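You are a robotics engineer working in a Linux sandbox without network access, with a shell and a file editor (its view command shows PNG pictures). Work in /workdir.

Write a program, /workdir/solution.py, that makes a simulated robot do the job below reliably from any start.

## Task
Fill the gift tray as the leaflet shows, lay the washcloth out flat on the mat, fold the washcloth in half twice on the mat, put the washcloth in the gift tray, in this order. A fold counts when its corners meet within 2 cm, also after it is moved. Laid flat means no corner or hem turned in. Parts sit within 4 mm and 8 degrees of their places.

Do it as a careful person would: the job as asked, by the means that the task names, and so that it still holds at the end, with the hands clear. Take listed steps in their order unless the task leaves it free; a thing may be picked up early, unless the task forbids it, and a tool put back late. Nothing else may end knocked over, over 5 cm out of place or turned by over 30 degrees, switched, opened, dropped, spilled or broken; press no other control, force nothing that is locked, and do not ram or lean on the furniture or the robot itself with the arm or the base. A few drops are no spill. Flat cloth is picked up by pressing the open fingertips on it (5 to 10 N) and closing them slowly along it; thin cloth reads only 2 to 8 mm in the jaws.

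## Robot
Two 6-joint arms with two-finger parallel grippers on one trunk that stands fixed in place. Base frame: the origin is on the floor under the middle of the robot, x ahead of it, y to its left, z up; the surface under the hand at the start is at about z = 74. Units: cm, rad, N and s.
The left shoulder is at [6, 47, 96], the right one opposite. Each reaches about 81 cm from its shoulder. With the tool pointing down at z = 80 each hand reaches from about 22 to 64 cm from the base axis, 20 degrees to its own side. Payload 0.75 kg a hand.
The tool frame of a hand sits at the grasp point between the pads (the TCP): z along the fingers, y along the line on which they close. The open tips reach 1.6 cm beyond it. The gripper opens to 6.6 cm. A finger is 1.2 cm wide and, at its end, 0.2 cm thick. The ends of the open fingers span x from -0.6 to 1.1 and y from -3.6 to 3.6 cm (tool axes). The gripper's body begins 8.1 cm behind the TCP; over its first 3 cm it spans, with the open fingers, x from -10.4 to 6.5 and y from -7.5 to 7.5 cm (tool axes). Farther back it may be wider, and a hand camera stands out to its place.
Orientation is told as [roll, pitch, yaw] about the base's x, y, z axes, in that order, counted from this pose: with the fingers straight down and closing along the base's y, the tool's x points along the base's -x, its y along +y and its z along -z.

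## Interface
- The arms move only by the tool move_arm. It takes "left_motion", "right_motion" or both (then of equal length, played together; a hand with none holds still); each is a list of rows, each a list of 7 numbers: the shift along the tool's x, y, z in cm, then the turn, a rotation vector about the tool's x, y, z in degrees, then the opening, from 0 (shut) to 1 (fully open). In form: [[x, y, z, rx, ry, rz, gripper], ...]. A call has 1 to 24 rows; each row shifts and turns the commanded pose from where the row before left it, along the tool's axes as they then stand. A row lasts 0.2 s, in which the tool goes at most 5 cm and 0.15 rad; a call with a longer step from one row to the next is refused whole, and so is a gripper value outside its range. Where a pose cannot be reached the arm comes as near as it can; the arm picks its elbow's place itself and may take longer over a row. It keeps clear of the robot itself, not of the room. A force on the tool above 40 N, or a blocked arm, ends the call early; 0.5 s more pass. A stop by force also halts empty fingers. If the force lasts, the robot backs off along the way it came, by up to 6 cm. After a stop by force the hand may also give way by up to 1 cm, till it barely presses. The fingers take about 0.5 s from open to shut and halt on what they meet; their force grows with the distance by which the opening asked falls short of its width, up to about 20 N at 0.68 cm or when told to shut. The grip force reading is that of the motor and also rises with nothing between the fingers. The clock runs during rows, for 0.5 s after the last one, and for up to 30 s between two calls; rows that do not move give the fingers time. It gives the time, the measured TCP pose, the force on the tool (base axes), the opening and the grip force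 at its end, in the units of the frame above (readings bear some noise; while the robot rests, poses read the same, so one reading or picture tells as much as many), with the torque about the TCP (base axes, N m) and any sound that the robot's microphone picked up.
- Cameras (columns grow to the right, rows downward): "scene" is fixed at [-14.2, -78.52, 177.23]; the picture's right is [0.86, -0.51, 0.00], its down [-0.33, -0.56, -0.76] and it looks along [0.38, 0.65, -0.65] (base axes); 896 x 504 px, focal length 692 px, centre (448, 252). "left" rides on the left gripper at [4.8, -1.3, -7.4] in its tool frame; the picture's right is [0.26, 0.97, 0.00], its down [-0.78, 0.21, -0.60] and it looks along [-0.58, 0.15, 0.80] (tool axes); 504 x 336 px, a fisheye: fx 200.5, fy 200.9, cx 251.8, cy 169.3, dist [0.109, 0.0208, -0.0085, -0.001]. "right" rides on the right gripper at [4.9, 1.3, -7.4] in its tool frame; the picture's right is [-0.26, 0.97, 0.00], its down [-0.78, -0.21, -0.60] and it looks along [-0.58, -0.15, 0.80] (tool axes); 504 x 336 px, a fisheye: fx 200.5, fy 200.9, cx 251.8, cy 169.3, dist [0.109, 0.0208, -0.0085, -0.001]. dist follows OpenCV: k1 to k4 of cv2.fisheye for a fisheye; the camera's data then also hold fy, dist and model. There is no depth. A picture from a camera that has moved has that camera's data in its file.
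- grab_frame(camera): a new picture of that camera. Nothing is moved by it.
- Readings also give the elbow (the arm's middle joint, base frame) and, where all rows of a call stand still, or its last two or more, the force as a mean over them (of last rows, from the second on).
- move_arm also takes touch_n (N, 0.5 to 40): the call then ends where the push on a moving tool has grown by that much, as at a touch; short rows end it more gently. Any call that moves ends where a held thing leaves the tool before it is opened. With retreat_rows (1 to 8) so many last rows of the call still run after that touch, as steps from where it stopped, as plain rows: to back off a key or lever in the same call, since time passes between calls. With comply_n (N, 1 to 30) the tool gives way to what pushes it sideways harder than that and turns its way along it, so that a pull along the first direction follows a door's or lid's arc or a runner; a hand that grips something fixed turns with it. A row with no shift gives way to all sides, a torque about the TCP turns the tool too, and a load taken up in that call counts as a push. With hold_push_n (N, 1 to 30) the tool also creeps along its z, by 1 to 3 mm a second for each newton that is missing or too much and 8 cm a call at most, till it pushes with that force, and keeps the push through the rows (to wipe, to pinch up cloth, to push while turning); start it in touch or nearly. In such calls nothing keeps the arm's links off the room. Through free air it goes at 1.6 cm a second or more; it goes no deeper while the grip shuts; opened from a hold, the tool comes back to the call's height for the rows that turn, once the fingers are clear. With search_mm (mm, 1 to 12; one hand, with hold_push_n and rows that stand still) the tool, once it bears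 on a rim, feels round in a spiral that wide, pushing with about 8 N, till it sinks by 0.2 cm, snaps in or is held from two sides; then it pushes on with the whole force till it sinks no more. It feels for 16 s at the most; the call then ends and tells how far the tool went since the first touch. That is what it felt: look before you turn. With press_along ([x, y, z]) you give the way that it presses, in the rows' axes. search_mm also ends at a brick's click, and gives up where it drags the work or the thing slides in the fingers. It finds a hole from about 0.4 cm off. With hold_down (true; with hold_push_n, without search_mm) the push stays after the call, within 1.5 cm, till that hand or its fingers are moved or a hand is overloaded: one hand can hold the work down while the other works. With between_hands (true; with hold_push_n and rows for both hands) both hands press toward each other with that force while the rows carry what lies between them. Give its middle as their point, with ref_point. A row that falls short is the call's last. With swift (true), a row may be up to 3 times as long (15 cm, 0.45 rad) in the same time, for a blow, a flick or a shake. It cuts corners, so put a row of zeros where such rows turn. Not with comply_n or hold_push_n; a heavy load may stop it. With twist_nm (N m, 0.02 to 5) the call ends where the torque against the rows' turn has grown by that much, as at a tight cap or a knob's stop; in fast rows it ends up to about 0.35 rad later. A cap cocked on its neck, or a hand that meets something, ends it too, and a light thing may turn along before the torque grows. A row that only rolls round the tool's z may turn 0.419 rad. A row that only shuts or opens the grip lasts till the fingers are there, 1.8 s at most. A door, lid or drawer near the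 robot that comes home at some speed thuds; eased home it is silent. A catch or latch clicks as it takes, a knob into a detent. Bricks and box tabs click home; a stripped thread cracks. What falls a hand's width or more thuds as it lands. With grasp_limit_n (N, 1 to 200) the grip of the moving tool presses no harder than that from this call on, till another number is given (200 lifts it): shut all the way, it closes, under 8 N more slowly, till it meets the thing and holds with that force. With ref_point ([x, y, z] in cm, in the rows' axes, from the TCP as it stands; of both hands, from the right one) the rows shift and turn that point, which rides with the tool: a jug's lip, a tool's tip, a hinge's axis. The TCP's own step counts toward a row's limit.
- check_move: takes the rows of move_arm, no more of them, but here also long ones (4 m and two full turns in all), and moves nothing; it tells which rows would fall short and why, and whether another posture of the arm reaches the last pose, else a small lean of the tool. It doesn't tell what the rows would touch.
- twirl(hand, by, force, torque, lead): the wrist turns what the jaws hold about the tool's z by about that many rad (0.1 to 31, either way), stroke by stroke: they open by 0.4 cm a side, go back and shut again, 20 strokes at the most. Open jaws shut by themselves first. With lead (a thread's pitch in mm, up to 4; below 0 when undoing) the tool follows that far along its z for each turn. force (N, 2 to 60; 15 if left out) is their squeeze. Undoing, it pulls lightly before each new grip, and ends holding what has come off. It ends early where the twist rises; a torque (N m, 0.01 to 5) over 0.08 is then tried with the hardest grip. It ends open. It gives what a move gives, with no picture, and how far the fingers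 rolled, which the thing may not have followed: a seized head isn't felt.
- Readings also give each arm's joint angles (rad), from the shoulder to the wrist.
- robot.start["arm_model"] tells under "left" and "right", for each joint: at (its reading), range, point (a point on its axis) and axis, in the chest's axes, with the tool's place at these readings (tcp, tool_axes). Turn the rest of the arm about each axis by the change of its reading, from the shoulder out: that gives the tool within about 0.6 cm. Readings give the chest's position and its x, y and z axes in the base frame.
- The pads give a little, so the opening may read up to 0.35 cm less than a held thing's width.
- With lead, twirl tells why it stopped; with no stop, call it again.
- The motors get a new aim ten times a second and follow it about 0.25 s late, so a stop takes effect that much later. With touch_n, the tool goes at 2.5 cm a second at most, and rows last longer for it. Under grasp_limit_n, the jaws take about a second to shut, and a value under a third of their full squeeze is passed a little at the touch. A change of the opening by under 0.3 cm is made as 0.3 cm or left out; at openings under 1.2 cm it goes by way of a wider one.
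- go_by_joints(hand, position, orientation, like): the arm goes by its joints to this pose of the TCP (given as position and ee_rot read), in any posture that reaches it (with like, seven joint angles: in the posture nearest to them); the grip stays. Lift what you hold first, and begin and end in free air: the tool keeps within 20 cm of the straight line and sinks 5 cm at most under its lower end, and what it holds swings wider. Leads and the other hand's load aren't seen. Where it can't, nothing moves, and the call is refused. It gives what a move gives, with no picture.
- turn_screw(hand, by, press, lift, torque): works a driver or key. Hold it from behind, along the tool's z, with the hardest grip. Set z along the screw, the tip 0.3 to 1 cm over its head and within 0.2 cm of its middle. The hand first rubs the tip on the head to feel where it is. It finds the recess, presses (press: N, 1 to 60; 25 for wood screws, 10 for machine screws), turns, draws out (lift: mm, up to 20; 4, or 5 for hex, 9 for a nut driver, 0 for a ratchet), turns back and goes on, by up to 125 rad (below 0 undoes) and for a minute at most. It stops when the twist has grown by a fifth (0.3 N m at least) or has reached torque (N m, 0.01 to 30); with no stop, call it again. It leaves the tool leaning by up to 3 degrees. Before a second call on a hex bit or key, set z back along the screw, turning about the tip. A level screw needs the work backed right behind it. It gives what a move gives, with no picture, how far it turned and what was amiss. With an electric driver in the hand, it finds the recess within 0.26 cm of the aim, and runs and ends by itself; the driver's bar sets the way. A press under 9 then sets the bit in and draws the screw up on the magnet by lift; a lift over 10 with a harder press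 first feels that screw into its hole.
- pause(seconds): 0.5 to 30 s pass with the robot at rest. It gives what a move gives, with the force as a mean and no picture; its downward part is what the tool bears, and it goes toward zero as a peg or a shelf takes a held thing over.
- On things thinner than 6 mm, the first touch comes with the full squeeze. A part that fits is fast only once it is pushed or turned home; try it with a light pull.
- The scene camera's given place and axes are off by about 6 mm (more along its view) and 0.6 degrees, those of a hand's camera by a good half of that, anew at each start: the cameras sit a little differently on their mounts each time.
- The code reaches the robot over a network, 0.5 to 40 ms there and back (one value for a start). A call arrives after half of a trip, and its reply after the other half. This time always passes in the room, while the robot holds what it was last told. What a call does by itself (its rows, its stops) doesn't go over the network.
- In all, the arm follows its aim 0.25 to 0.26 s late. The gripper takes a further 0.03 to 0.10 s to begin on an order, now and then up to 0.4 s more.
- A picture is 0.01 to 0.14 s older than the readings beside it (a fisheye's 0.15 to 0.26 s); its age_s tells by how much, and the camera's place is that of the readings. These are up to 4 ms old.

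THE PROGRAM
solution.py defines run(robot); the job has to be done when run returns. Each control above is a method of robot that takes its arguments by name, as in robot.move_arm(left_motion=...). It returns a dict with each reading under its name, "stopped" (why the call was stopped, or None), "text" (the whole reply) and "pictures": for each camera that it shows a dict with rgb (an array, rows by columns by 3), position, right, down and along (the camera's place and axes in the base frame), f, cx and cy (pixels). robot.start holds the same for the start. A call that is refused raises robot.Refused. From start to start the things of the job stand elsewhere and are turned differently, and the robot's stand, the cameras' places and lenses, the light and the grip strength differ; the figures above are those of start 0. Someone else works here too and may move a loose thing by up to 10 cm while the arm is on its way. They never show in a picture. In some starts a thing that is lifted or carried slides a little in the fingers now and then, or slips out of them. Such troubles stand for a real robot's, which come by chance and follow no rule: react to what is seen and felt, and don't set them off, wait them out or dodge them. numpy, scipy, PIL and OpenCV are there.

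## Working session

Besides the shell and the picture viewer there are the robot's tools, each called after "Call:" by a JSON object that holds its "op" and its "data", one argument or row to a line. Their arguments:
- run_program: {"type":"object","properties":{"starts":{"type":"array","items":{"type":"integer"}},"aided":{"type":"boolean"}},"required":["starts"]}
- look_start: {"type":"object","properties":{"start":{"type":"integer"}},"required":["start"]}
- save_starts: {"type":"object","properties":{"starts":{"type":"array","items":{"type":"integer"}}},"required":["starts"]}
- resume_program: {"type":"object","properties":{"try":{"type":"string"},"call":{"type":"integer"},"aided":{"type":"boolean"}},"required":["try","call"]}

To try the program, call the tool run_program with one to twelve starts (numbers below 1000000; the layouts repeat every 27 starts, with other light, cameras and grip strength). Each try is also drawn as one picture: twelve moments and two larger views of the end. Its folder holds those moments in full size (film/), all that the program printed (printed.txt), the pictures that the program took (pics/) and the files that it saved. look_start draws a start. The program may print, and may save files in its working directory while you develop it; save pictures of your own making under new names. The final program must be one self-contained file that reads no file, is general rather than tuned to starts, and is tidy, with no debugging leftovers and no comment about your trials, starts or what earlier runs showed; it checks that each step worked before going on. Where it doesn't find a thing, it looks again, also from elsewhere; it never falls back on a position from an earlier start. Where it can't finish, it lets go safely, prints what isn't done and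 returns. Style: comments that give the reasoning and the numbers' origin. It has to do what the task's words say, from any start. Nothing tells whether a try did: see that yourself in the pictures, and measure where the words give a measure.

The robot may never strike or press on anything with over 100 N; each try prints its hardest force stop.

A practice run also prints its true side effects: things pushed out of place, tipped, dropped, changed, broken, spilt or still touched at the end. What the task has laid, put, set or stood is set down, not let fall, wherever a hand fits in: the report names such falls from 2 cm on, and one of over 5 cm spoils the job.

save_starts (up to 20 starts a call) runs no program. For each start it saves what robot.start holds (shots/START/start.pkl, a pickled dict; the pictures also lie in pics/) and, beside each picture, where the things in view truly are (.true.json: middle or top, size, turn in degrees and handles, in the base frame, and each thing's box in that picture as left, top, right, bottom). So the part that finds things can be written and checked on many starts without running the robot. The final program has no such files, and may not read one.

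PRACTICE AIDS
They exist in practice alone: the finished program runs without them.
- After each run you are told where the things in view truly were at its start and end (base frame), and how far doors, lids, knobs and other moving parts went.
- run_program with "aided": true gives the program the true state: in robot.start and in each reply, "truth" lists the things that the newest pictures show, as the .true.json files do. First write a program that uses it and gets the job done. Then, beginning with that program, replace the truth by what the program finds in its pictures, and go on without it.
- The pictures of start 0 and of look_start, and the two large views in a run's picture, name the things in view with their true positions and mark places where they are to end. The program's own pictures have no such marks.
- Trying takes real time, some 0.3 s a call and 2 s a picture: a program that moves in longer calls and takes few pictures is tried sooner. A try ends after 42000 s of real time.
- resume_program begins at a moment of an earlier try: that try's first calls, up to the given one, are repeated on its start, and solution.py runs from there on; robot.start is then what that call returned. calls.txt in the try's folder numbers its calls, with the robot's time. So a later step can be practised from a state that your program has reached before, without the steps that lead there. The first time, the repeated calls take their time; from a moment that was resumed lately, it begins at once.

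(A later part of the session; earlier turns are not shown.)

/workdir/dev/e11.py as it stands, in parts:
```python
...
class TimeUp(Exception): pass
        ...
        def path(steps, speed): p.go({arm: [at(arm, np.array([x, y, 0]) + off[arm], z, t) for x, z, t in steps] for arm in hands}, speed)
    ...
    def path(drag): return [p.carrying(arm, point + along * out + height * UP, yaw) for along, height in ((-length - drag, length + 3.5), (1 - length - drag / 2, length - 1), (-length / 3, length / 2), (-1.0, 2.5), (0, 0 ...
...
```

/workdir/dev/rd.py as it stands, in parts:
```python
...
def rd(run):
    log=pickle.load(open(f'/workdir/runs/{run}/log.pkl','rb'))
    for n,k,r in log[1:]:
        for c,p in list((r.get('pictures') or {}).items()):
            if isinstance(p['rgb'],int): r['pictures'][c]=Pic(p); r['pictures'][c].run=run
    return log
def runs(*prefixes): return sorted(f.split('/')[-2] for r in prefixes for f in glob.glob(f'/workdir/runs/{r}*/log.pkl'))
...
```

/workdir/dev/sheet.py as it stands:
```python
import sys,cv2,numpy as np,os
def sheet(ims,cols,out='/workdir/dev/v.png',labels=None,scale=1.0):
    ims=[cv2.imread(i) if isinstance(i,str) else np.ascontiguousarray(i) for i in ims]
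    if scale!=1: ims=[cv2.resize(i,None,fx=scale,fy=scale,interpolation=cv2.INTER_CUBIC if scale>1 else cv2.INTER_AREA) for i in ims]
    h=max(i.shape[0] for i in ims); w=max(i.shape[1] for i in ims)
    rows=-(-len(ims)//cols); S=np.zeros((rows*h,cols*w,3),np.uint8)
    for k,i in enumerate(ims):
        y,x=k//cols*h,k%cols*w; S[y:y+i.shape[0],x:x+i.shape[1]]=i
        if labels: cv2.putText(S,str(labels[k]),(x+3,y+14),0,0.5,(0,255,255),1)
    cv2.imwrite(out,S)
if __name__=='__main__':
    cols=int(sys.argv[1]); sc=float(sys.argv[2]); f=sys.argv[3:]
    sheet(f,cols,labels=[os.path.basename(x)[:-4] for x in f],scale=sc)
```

```bash
cd /workdir; python3 dev/t_mock7b.py 9 15 17 | cut -c1-400
```

```text
9 shift [  0. -15.] r:tray l:insert >30,0,105 r:insert (5,-4) l:card r >30,0,-110 r:card (0,-4) r:soap (0,-4) r:candle (-5,-4) r:bottle (0,4) r:lip ba (0,4) l:card r >38,29,-110 t 196 cpu 9 []
15 shift [  0. -15.] r:tray push 24.6>29.1 l:insert >30,0,-90 r:insert (5,-4) l:card r >30,0,-85 r:card (-0,-4) r:soap (0,10) r:candle (-0,4) r:bottle (5,4) r:lip ba (5,4) l:card r >36,37,-85 t 208 cpu 9 []
17 shift [  0. -13.] r:tray l:card r >30,0,-81 push 24.7>29.2 l:insert/0.6 >42,0,-98 r:insert/0.7 (-5,10h) r:card (0,-4) r:soap (0,10) r:candle (0,4) r:bottle (5,4) r:lip ba (5,4) l:card r >34,35,-81 t 204 cpu 19 []
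```

Call:
{"op": "run_program", "data": {
  "starts": [387,393,395,396,398,404,385,382,390],
  "aided": true
}}

```text
start 387: the program ran to its end; ended at 972 s after 716 calls; force stops 0; side effects: none; picture: runs/028_start387/film.png
truly, at the start (base frame, cm): gift tray middle [44.5, -37.8, 75.3], turned 150.0 degrees; wooden insert middle [27.3, 10.1, 75.7], turned 105.0 degrees; lavender candle middle [44.3, -29.1, 77.2], turned 150.0 degrees; bath salts bottle middle [48.2, -40.5, 78.2], turned 150.0 degrees; lip balm middle [40.4, -36.1, 77.9], turned 150.0 degrees; honey soap middle [51.7, -33.3, 77.1], turned 158.0 degrees; gift card middle [38.1, 29.2, 78.3], turned -110.0 degrees; washcloth middle [55.4, 18.0, 76.1], its own corners [[53.1, 20.1, 74.3], [47.9, 8.7, 74.7], [64.6, 12.8, 74.3], [64.3, 24.3, 74.3]], 33% lying open; mat top [39.4, -11.0, 74.2], turned -90.0 degrees; gift tray top [46.2, -35.0, 74.7], turned 150.0 degrees; card rest middle [38.1, 29.2, 75.3], turned -110.0 degrees
truly, at the end (base frame, cm): gift tray middle [43.5, -55.1, 75.2], turned 151.0 degrees; wooden insert middle [38.5, -64.0, 76.0], turned 151.0 degrees; lavender candle middle [43.2, -46.3, 77.0], turned 151.0 degrees; bath salts bottle middle [47.2, -57.6, 78.1], turned 151.0 degrees; lip balm middle [39.3, -53.3, 77.7], turned 151.0 degrees; honey soap middle [50.6, -50.4, 76.9], turned 159.0 degrees; gift card middle [38.1, 29.2, 78.3], turned -110.0 degrees; washcloth middle [41.6, -8.4, 74.6], its own corners [[55.9, 5.7, 75.0], [28.0, 5.9, 74.5], [28.6, -23.0, 74.9], [53.4, -22.5, 76.1]], 95% lying open; mat top [39.4, -11.0, 74.2], turned -90.0 degrees; card rest middle [38.1, 29.2, 75.3], turned -110.0 degrees; leaflet middle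 [74.3, -22.3, 87.3], turned -87.0 degrees
sim 972.2 real 8861 cpu 59

start 393: the program ran to its end; ended at 966 s after 703 calls; force stops 0; side effects: none; picture: runs/028_start393/film.png
truly, at the start (base frame, cm): gift tray middle [43.8, -26.4, 75.3], turned -67.0 degrees; wooden insert middle [24.6, 35.1, 75.5], turned -90.0 degrees; lavender candle middle [38.6, -33.5, 77.1], turned -67.0 degrees; bath salts bottle middle [42.5, -22.1, 78.3], turned -67.0 degrees; lip balm middle [46.0, -30.4, 77.8], turned -67.0 degrees; honey soap middle [35.3, -25.6, 77.0], turned -59.0 degrees; gift card middle [36.5, 37.4, 78.3], turned -85.0 degrees; washcloth middle [54.7, 29.5, 76.5], its own corners [[53.8, 30.9, 74.2], [45.3, 21.9, 74.9], [62.8, 29.2, 75.4], [64.8, 32.8, 74.3]], 27% lying open; mat top [39.4, -1.0, 74.2], turned -90.0 degrees; gift tray top [40.7, -27.7, 74.6], turned -67.0 degrees; card rest middle [36.5, 37.4, 75.3], turned -85.0 degrees
truly, at the end (base frame, cm): gift tray middle [45.9, -42.0, 75.2], turned -67.0 degrees; wooden insert middle [55.2, -38.0, 76.0], turned -67.0 degrees; lavender candle middle [40.7, -49.0, 77.0], turned -67.0 degrees; bath salts bottle middle [43.8, -37.6, 78.1], turned -64.0 degrees; lip balm middle [48.1, -45.9, 77.7], turned -67.0 degrees; honey soap middle [37.3, -41.3, 76.9], turned -59.0 degrees; gift card middle [36.5, 37.4, 78.3], turned -85.0 degrees; washcloth middle [40.7, -0.1, 74.5], its own corners [[55.8, -13.8, 75.0], [53.9, 14.5, 75.9], [25.2, 13.8, 74.6], [27.1, -15.7, 74.5]], 100% lying open; mat top [39.4, -1.0, 74.2], turned -90.0 degrees; gift tray top [42.9, -43.3, 74.5], turned -67.0 degrees; leaflet middle [75.9, -5.5, 87.3], turned -92.0 degrees; card rest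 middle [36.5, 37.4, 75.3], turned -85.0 degrees; ribbon reel middle [83.9, 42.0, 76.0], turned 180.0 degrees
sim 965.5 real 7525 cpu 64

start 395: the program ran to its end; ended at 979 s after 700 calls; force stops 0; side effects: none; picture: runs/028_start395/film.png
truly, at the start (base frame, cm): gift tray middle [45.4, -29.6, 75.3], turned -50.0 degrees; wooden insert middle [24.7, 34.8, 75.5], turned -98.0 degrees; lavender candle middle [42.6, -37.9, 77.1], turned -50.0 degrees; bath salts bottle middle [42.9, -25.9, 78.3], turned -50.0 degrees; lip balm middle [48.7, -32.8, 77.8], turned -50.0 degrees; honey soap middle [37.1, -31.4, 77.0], turned -42.0 degrees; gift card middle [34.3, 34.8, 78.3], turned -81.0 degrees; washcloth middle [53.7, 27.7, 76.2], its own corners [[52.1, 29.7, 74.3], [46.4, 18.6, 74.6], [57.3, 17.9, 78.8], [63.0, 34.5, 74.3]], 33% lying open; mat top [39.4, -1.0, 74.2], turned -90.0 degrees; gift tray top [42.9, -31.8, 74.6], turned -50.0 degrees; card rest middle [34.3, 34.8, 75.3], turned -81.0 degrees
truly, at the end (base frame, cm): gift tray middle [45.2, -41.8, 75.2], turned -50.0 degrees; wooden insert middle [53.1, -35.2, 76.0], turned -50.0 degrees; lavender candle middle [42.4, -50.1, 77.0], turned -50.0 degrees; bath salts bottle middle [42.7, -38.1, 78.1], turned -50.0 degrees; lip balm middle [48.5, -44.9, 77.7], turned -50.0 degrees; honey soap middle [36.9, -43.6, 76.9], turned -42.0 degrees; gift card middle [34.2, 34.6, 78.3], turned -81.0 degrees; washcloth middle [41.6, -0.7, 74.7], its own corners [[28.8, 14.0, 74.5], [54.4, 13.5, 75.8], [54.3, -15.4, 74.5], [28.8, -15.3, 74.5]], 91% lying open; mat top [39.4, -1.0, 74.2], turned -90.0 degrees; gift tray top [42.7, -44.0, 74.5], turned -50.0 degrees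; card rest middle [34.2, 34.6, 75.3], turned -81.0 degrees; leaflet middle [76.0, -1.1, 87.3], turned -90.0 degrees
sim 979.1 real 7921 cpu 63

start 396: the program ran to its end; ended at 992 s after 702 calls; force stops 0; side effects: none; picture: runs/028_start396/film.png
truly, at the start (base frame, cm): gift tray middle [37.3, -45.2, 75.2], turned 134.0 degrees; wooden insert middle [24.6, 34.1, 75.5], turned -81.0 degrees; lavender candle middle [39.7, -36.8, 77.0], turned 134.0 degrees; bath salts bottle middle [40.1, -48.8, 78.1], turned 134.0 degrees; lip balm middle [33.9, -42.3, 77.7], turned 134.0 degrees; honey soap middle [45.5, -43.0, 76.9], turned 142.0 degrees; gift card middle [37.5, 42.1, 78.3], turned -62.0 degrees; washcloth middle [55.7, 30.3, 75.9], its own corners [[52.8, 31.4, 74.3], [55.2, 16.0, 74.5], [65.9, 31.0, 74.3], [60.0, 40.5, 74.3]], 34% lying open; mat top [39.4, -1.0, 74.2], turned -90.0 degrees; gift tray top [39.7, -42.9, 74.5], turned 134.0 degrees; leaflet middle [73.5, -14.0, 87.3], turned -86.0 degrees
truly, at the end (base frame, cm): gift tray middle [46.7, -48.9, 75.2], turned 134.0 degrees; wooden insert middle [39.5, -56.1, 76.0], turned 134.0 degrees; lavender candle middle [48.9, -40.5, 77.0], turned 134.0 degrees; bath salts bottle middle [49.5, -52.5, 78.1], turned 135.0 degrees; lip balm middle [43.2, -46.1, 77.7], turned 134.0 degrees; honey soap middle [54.9, -46.5, 76.9], turned 143.0 degrees; gift card middle [37.4, 42.0, 78.3], turned -62.0 degrees; washcloth middle [40.6, 0.5, 74.5], its own corners [[26.5, 15.6, 74.5], [25.4, -13.7, 74.5], [54.8, -14.5, 75.0], [55.5, 14.4, 75.7]], 100% lying open; mat top [39.4, -1.0, 74.2], turned -90.0 degrees; gift tray top [49.0, -46.6, 74.5], turned 134.0 degrees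; leaflet middle [73.5, -14.0, 87.3], turned -86.0 degrees; card rest middle [37.4, 42.0, 75.3], turned -62.0 degrees; ribbon reel middle [83.9, 42.0, 76.0], turned 180.0 degrees
sim 991.8 real 8658 cpu 67

start 398: the program ran to its end; ended at 964 s after 689 calls; force stops 0; side effects: none; picture: runs/028_start398/film.png
truly, at the start (base frame, cm): gift tray middle [45.6, -44.9, 75.2], turned 112.0 degrees; wooden insert middle [23.4, 30.1, 75.5], turned -97.0 degrees; lavender candle middle [50.8, -37.8, 77.0], turned 112.0 degrees; bath salts bottle middle [46.9, -49.2, 78.1], turned 112.0 degrees; lip balm middle [43.4, -40.9, 77.7], turned 112.0 degrees; honey soap middle [54.1, -45.7, 76.9], turned 120.0 degrees; gift card middle [32.7, 26.9, 78.3], turned -100.0 degrees; washcloth middle [45.0, 31.6, 76.0], its own corners [[42.4, 34.0, 74.3], [36.8, 22.5, 75.6], [53.0, 28.0, 74.4], [54.6, 36.7, 74.3]], 31% lying open; mat top [39.4, -1.0, 74.2], turned -90.0 degrees; gift tray top [48.7, -43.6, 74.5], turned 112.0 degrees; card rest middle [32.7, 26.9, 75.3], turned -100.0 degrees
truly, at the end (base frame, cm): gift tray middle [44.6, -44.4, 75.2], turned 112.0 degrees; wooden insert middle [35.3, -48.2, 76.0], turned 112.0 degrees; lavender candle middle [49.9, -37.3, 77.0], turned 112.0 degrees; bath salts bottle middle [45.9, -48.7, 78.1], turned 112.0 degrees; lip balm middle [42.5, -40.4, 77.7], turned 112.0 degrees; honey soap middle [53.1, -45.2, 76.9], turned 120.0 degrees; gift card middle [32.8, 26.9, 78.3], turned -101.0 degrees; washcloth middle [40.3, -0.2, 74.5], its own corners [[55.1, 14.3, 75.1], [25.8, 14.4, 74.5], [25.7, -14.7, 74.9], [54.7, -14.4, 75.9]], 100% lying open; mat top [39.4, -1.0, 74.2], turned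 -90.0 degrees; gift tray top [47.7, -43.1, 74.5], turned 112.0 degrees; leaflet middle [76.8, -12.6, 87.3], turned -82.0 degrees; card rest middle [32.8, 26.9, 75.3], turned -101.0 degrees; ribbon reel middle [83.9, 42.0, 76.0], turned 180.0 degrees
sim 964.2 real 8710 cpu 62

start 404: the program ran to its end; ended at 974 s after 713 calls; force stops 0; side effects: none; picture: runs/028_start404/film.png
truly, at the start (base frame, cm): gift tray middle [44.0, -46.5, 75.2], turned 120.0 degrees; wooden insert middle [26.9, 27.2, 75.5], turned -89.0 degrees; lavender candle middle [48.1, -38.8, 77.0], turned 120.0 degrees; bath salts bottle middle [45.8, -50.6, 78.1], turned 120.0 degrees; lip balm middle [41.2, -42.9, 77.7], turned 120.0 degrees; honey soap middle [52.4, -46.2, 76.9], turned 128.0 degrees; gift card middle [45.1, 34.6, 78.3], turned -105.0 degrees; washcloth middle [52.1, 27.3, 76.1], its own corners [[49.6, 28.8, 74.3], [47.1, 16.4, 75.5], [61.2, 22.1, 74.3], [59.4, 34.9, 74.3]], 32% lying open; mat top [44.4, -6.0, 74.2], turned -90.0 degrees; gift tray top [46.8, -44.8, 74.5], turned 120.0 degrees; card rest middle [45.1, 34.6, 75.3], turned -105.0 degrees
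truly, at the end (base frame, cm): gift tray middle [45.5, -51.8, 75.2], turned 120.0 degrees; wooden insert middle [36.7, -56.9, 76.0], turned 120.0 degrees; lavender candle middle [49.8, -44.2, 77.0], turned 120.0 degrees; bath salts bottle middle [47.1, -56.1, 78.1], turned 120.0 degrees; lip balm middle [42.8, -48.2, 77.7], turned 120.0 degrees; honey soap middle [54.0, -51.6, 76.9], turned 128.0 degrees; gift card middle [45.1, 34.6, 78.3], turned -105.0 degrees; washcloth middle [40.4, -3.4, 74.5], its own corners [[26.1, -18.5, 74.5], [25.5, 11.0, 74.5], [54.9, 11.6, 74.5], [54.5, -17.0, 76.1]], 100% lying open; mat top [44.4, -6.0, 74.2], turned -90.0 degrees; gift tray top [48.3, -50.2, 74.5], turned 120.0 degrees; leaflet middle [79.5, 0.4, 87.3], turned -94.0 degrees; card rest middle [45.1, 34.6, 75.3], turned -105.0 degrees; ribbon reel middle [88.9, 37.0, 76.0], turned 180.0 degrees
sim 974.5 real 9048 cpu 58

start 385: the program ran to its end; ended at 964 s after 702 calls; force stops 1, the hardest at 48 N; side effects: none; picture: runs/028_start385/film.png
truly, at the start (base frame, cm): gift tray middle [44.0, -43.5, 75.4], turned -1.0 degrees; wooden insert middle [24.0, 8.3, 75.5], turned -84.0 degrees; lavender candle middle [48.4, -51.1, 77.1], turned -1.0 degrees; bath salts bottle middle [39.6, -43.0, 78.3], turned -1.0 degrees; lip balm middle [48.6, -43.1, 77.9], turned -1.0 degrees; honey soap middle [39.9, -50.9, 77.0], turned 7.0 degrees; gift card middle [35.6, 15.7, 78.3], turned -111.0 degrees; washcloth middle [48.3, 18.1, 76.1], its own corners [[45.8, 19.3, 74.3], [45.1, 6.4, 75.4], [58.5, 16.5, 74.3], [54.4, 26.9, 74.3]], 32% lying open; mat top [39.4, -21.0, 74.2], turned -90.0 degrees; gift tray top [44.0, -46.8, 74.6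], turned -1.0 degrees; card rest middle [35.6, 15.7, 75.3], turned -111.0 degrees; leaflet middle [71.9, -18.5, 87.3], turned -92.0 degrees
truly, at the end (base frame, cm): gift tray middle [44.6, -55.8, 75.2], turned -2.0 degrees; wooden insert middle [44.9, -45.6, 76.0], turned -1.0 degrees; lavender candle middle [48.9, -63.5, 77.0], turned -2.0 degrees; bath salts bottle middle [40.1, -55.2, 78.1], turned -1.0 degrees; lip balm middle [49.1, -55.4, 77.7], turned -2.0 degrees; honey soap middle [40.4, -63.2, 76.9], turned 7.0 degrees; gift card middle [35.7, 15.6, 78.3], turned -111.0 degrees; washcloth middle [41.1, -18.4, 74.5], its own corners [[55.5, -32.8, 75.1], [55.0, -4.1, 76.1], [26.2, -3.7, 74.5], [26.9, -33.2, 74.5]], 100% lying open; mat top [39.4, -21.0, 74.2], turned -90.0 degrees; gift tray top [44.5, -59.1, 74.5], turned -2.0 degrees; leaflet middle [71.9, -18.5, 87.3], turned -92.0 degrees; card rest middle [35.7, 15.6, 75.3], turned -111.0 degrees; ribbon reel middle [83.9, 22.0, 76.0], turned 180.0 degrees
sim 964.1 real 7594 cpu 70

start 382: the program ran to its end; ended at 975 s after 695 calls; force stops 1, the hardest at 40 N; side effects: none; picture: runs/028_start382/film.png
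truly, at the start (base frame, cm): gift tray middle [55.7, -30.6, 75.2], turned -150.0 degrees; wooden insert middle [32.7, 44.0, 75.5], turned -84.0 degrees; lavender candle middle [48.0, -26.4, 77.0], turned -150.0 degrees; bath salts bottle middle [59.8, -28.8, 78.1], turned -150.0 degrees; lip balm middle [52.0, -33.3, 77.7], turned -150.0 degrees; honey soap middle [55.4, -22.1, 76.9], turned -142.0 degrees; gift card middle [44.1, 38.4, 78.3], turned -57.0 degrees; washcloth middle [56.5, 37.8, 76.0], its own corners [[54.3, 39.6, 74.3], [48.2, 29.5, 76.9], [63.8, 32.6, 74.3], [67.7, 41.5, 74.3]], 30% lying open; mat top [49.4, 9.0, 74.2], turned -90.0 degrees; gift tray top [54.0, -27.8, 74.5], turned -150.0 degrees; card rest middle [44.1, 38.4, 75.3], turned -57.0 degrees
truly, at the end (base frame, cm): gift tray middle [46.5, -31.7, 75.2], turned -150.0 degrees; wooden insert middle [51.5, -40.5, 76.0], turned -150.0 degrees; lavender candle middle [38.8, -27.4, 77.0], turned -150.0 degrees; bath salts bottle middle [50.6, -29.8, 78.1], turned -150.0 degrees; lip balm middle [42.8, -34.4, 77.7], turned -151.0 degrees; honey soap middle [46.1, -23.2, 76.9], turned -142.0 degrees; gift card middle [44.0, 38.4, 78.3], turned -57.0 degrees; washcloth middle [54.1, 4.5, 74.8], its own corners [[58.9, 24.3, 76.6], [48.9, 0.0, 74.5], [54.6, -10.9, 74.3], [36.7, 6.7, 74.5]], 68% lying open; mat top [49.4, 9.0, 74.2], turned -90.0 degrees; gift tray top [44.9, -28.8, 74.5], turned -150.0 degrees; card rest middle [44.1, 38.4, 75.3], turned -57.0 degrees; leaflet middle [84.9, -5.9, 87.3], turned -87.0 degrees
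sim 974.9 real 8509 cpu 65

start 390: the program ran to its end; ended at 975 s after 698 calls; force stops 0; side effects: none; picture: runs/028_start390/film.png
truly, at the start (base frame, cm): gift tray middle [55.2, -41.1, 75.3], turned -123.0 degrees; wooden insert middle [33.6, 21.5, 75.5], turned -79.0 degrees; lavender candle middle [46.5, -40.8, 77.1], turned -123.0 degrees; bath salts bottle middle [58.1, -37.6, 78.2], turned -123.0 degrees; lip balm middle [53.2, -45.1, 77.8], turned -123.0 degrees; honey soap middle [51.1, -33.6, 77.1], turned -115.0 degrees; gift card middle [48.5, 23.5, 78.3], turned -118.0 degrees; washcloth middle [57.8, 19.9, 76.1], its own corners [[55.2, 22.7, 74.3], [49.9, 10.4, 75.4], [66.5, 14.9, 74.3], [67.0, 24.9, 74.3]], 33% lying open; mat top [49.4, -11.0, 74.2], turned -90.0 degrees; gift tray top [52.5, -39.3, 74.6], turned -123.0 degrees; card rest middle [48.5, 23.5, 75.3], turned -118.0 degrees
truly, at the end (base frame, cm): gift tray middle [47.2, -50.4, 75.2], turned -123.0 degrees; wooden insert middle [55.7, -55.9, 76.0], turned -123.0 degrees; lavender candle middle [38.5, -50.1, 77.0], turned -123.0 degrees; bath salts bottle middle [50.1, -46.9, 78.1], turned -123.0 degrees; lip balm middle [45.2, -54.5, 77.7], turned -123.0 degrees; honey soap middle [43.2, -43.1, 76.9], turned -115.0 degrees; gift card middle [48.4, 23.6, 78.3], turned -118.0 degrees; washcloth middle [35.4, 7.3, 75.3], its own corners [[28.4, 0.4, 74.8], [32.4, -1.1, 76.7], [23.3, 9.4, 72.1], [26.5, 2.5, 74.2]], 32% lying open; mat top [49.4, -11.0, 74.2], turned -90.0 degrees; card rest middle [48.5, 23.5, 75.3], turned -118.0 degrees; leaflet middle [85.4, -7.6, 87.3], turned -91.0 degrees
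sim 974.6 real 9207 cpu 60
```

```bash
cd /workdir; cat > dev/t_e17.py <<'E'
import sys; sys.path.insert(0,'/workdir/dev')
from rd import *
def gap(C): return cdist(C[:,:2],C[:,:2]).max()
def f(v): return '('+','.join(f'{x:5.2f}' for x in v)+')'
for run in runs(*[a for a in sys.argv[1:] if a[0]!='-']):
    o=[]
    for n,k,r in rd(run):
        if n!='note': continue
        if k['tag']=='say':
            t=k['text']
            if t[:4] in('LOST','UNFO','STOP','RIGI'): o.append(f"[{k['time']:.0f} {t[:48]}]")
            if t[:4]=='way ': o.append('sweep')
            if t[:4]=='pair' and len(t)>12: o.append('2')
            if t[:8]=='one hand': o.append('1')
        if k['tag']!='state': continue
        nm=k['name']
        if nm=='FLAT': o.append(f"\n   FLAT t{k['time']:.0f}")
        if nm=='plan': o.append(f"V{k['first']} in{k['inset']} c{k['carry']}")
        if nm=='hreleased': o.append(f"strip{f(k['o'])} u{k['unroll']:.2f}")
        if nm in('released','cdone'): o.append(f"{nm} {gap(k['C']):.2f}")
    print('==',run,' '.join(o))
E
python3 dev/t_e17.py 028
```

```text
== 028_start382 [81 STOP stopped in row 8 (left hand): the held thin] [81 LOST the insert slipped out of the left hand] sweep [161 LOST the insert would not go into the tray] sweep 1 2 [267 LOST the left hand missed the cloth] 2 2 
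   FLAT t350 V1 in6.0 c6.6 strip( 1.91, 2.13, 0.89,-1.53) u3.40 released 3.26 [415 LOST the washcloth does not lie in its place] [415 UNFOLD] 1 2 2 2 [536 LOST a hand was stopped on its way] 2 [553 LOST the cloth's tip is no longer where it was] 2 [577 LOST a hand was stopped on its way] 2 2 
   FLAT t665 V1 in7.2 c5.6 strip( 1.00, 0.59, 0.89,-1.31) u3.60 released 1.57 [726 LOST the washcloth does not lie in its place] [726 UNFOLD] 1 2 2 
   FLAT t841 V1 in6.0 c5.6 [849 STOP stopped in row 1 (left hand): the force on ] strip( 1.23, 1.17, 0.77,-1.22) u3.42 released 1.72 [898 LOST the washcloth does not lie in its place] [898 UNFOLD] 1 2
== 028_start385 sweep [188 LOST the insert would not go into the tray] sweep [247 LOST the insert would not go into the tray] [275 LOST the right hand missed the insert] sweep 2 2 2 [436 LOST the left hand missed the cloth] 2 [456 LOST the cloth's tip is out of reach] 2 
   FLAT t502 V0 in7.2 c5.6 strip( 0.88, 1.86, 0.51, 0.18) u3.40 released 1.91 [562 UNFOLD] 1 2 2 2 
   FLAT t728 V0 in6.0 c6.6 [738 STOP stopped in row 1 (right hand): the force on] strip( 0.70, 0.06, 0.70,-1.25) u4.18 released 1.72 [789 LOST the washcloth does not lie in its place] [789 UNFOLD] 1 2 2 2
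== 028_start387 sweep 1 [171 LOST the left hand cannot reach [ 30. -13.  84.]] 2 2 2 2 2 2 2 2 2 2 2 2 2 2 2
== 028_start390 [106 STOP stopped in row 3 (right hand): the held thi] [106 LOST the insert slipped out of the right hand] sweep 1 2 2 
   FLAT t281 V2 in7.2 c5.6 strip( 0.11, 0.20, 0.26,-1.31) u2.20 released 1.53 [342 LOST the washcloth does not lie in its place] [342 UNFOLD] 1 2 2 2 
   FLAT t515 V2 in6.0 c6.6 strip( 1.07, 0.74, 0.23,-0.69) u1.71 released 1.33 [579 LOST the washcloth does not lie in its place] [579 UNFOLD] 1 [598 STOP stopped in row 4 (left hand): the held thin] [598 LOST a hand was stopped on its way] 2 2 1 2 2 
   FLAT t812 V2 in7.2 c6.6 strip( 0.71, 0.63,-0.08, 0.49) u1.70 released 1.35 cdone 1.70 [896 UNFOLD] 1 [914 LOST the left hand missed the cloth] 1 2 [971 LOST the left hand missed the cloth]
== 028_start393 [97 STOP stopped in row 5 (left hand): the force on ] sweep [183 LOST the right hand cannot reach [42.  1. 79.]] sweep [218 LOST the right hand cannot reach [42.  1. 79.]] sweep 1 2 2 2 2 2 2 2 2 2 2 2 2
== 028_start395 sweep 1 2 2 2 2 2 2 2 2 2 2 2 2 2
== 028_start396 [99 STOP stopped in row 5 (left hand): the force on ] sweep 1 2 2 2 
   FLAT t396 V0 in6.0 c6.6 strip( 0.99, 1.21, 0.70,-0.50) u3.40 released 1.64 [460 UNFOLD] 1 2 2 
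   FLAT t576 V0 in7.2 c5.6 strip( 0.52, 0.68, 0.48,-0.82) u3.64 released 1.39 cdone 1.40 [658 UNFOLD] 1 2 2 [741 STOP stopped in row 4 (right hand): the held thi] [741 LOST a hand was stopped on its way] 2 2 2 2 2
== 028_start398 [80 STOP stopped in row 6 (left hand): the force on ] [108 STOP stopped in row 10 (left hand): the held thi] [108 LOST the insert slipped out of the left hand] sweep 1 2 2 
   FLAT t334 V1 in7.2 c5.6 strip( 0.59, 0.32, 0.41,-0.49) u3.40 released 1.30 [394 UNFOLD] 1 2 2 2 2 
   FLAT t625 V1 in6.0 c6.6 strip( 0.91, 0.99, 0.49,-0.61) u3.29 released 1.34 [697 STOP stopped in row 2 (right hand): the held thi] cdone 2.53 [711 UNFOLD] 1 2 2 2 2
== 028_start404 sweep 1 2 2 
   FLAT t255 V2 in6.0 c6.6 strip( 0.67, 0.63, 0.72,-0.57) u2.20 released 1.12 [319 UNFOLD] 1 2 2 2 2 2 2 2 2 2 2 2 2
```

```bash
cd /workdir; ls; wc -l src/*.py
```

```text
dev
pics
runs
shots
solution.py
src
src_024
start0
   441 src/a_core.py
   338 src/b_view.py
    97 src/c_shapes.py
   202 src/d_things.py
   534 src/e_bench.py
   314 src/f_tray.py
   110 src/g_outline.py
   108 src/h_layers.py
   341 src/h_spread.py
   331 src/i_fold.py
   132 src/j_job.py
  2948 total
```

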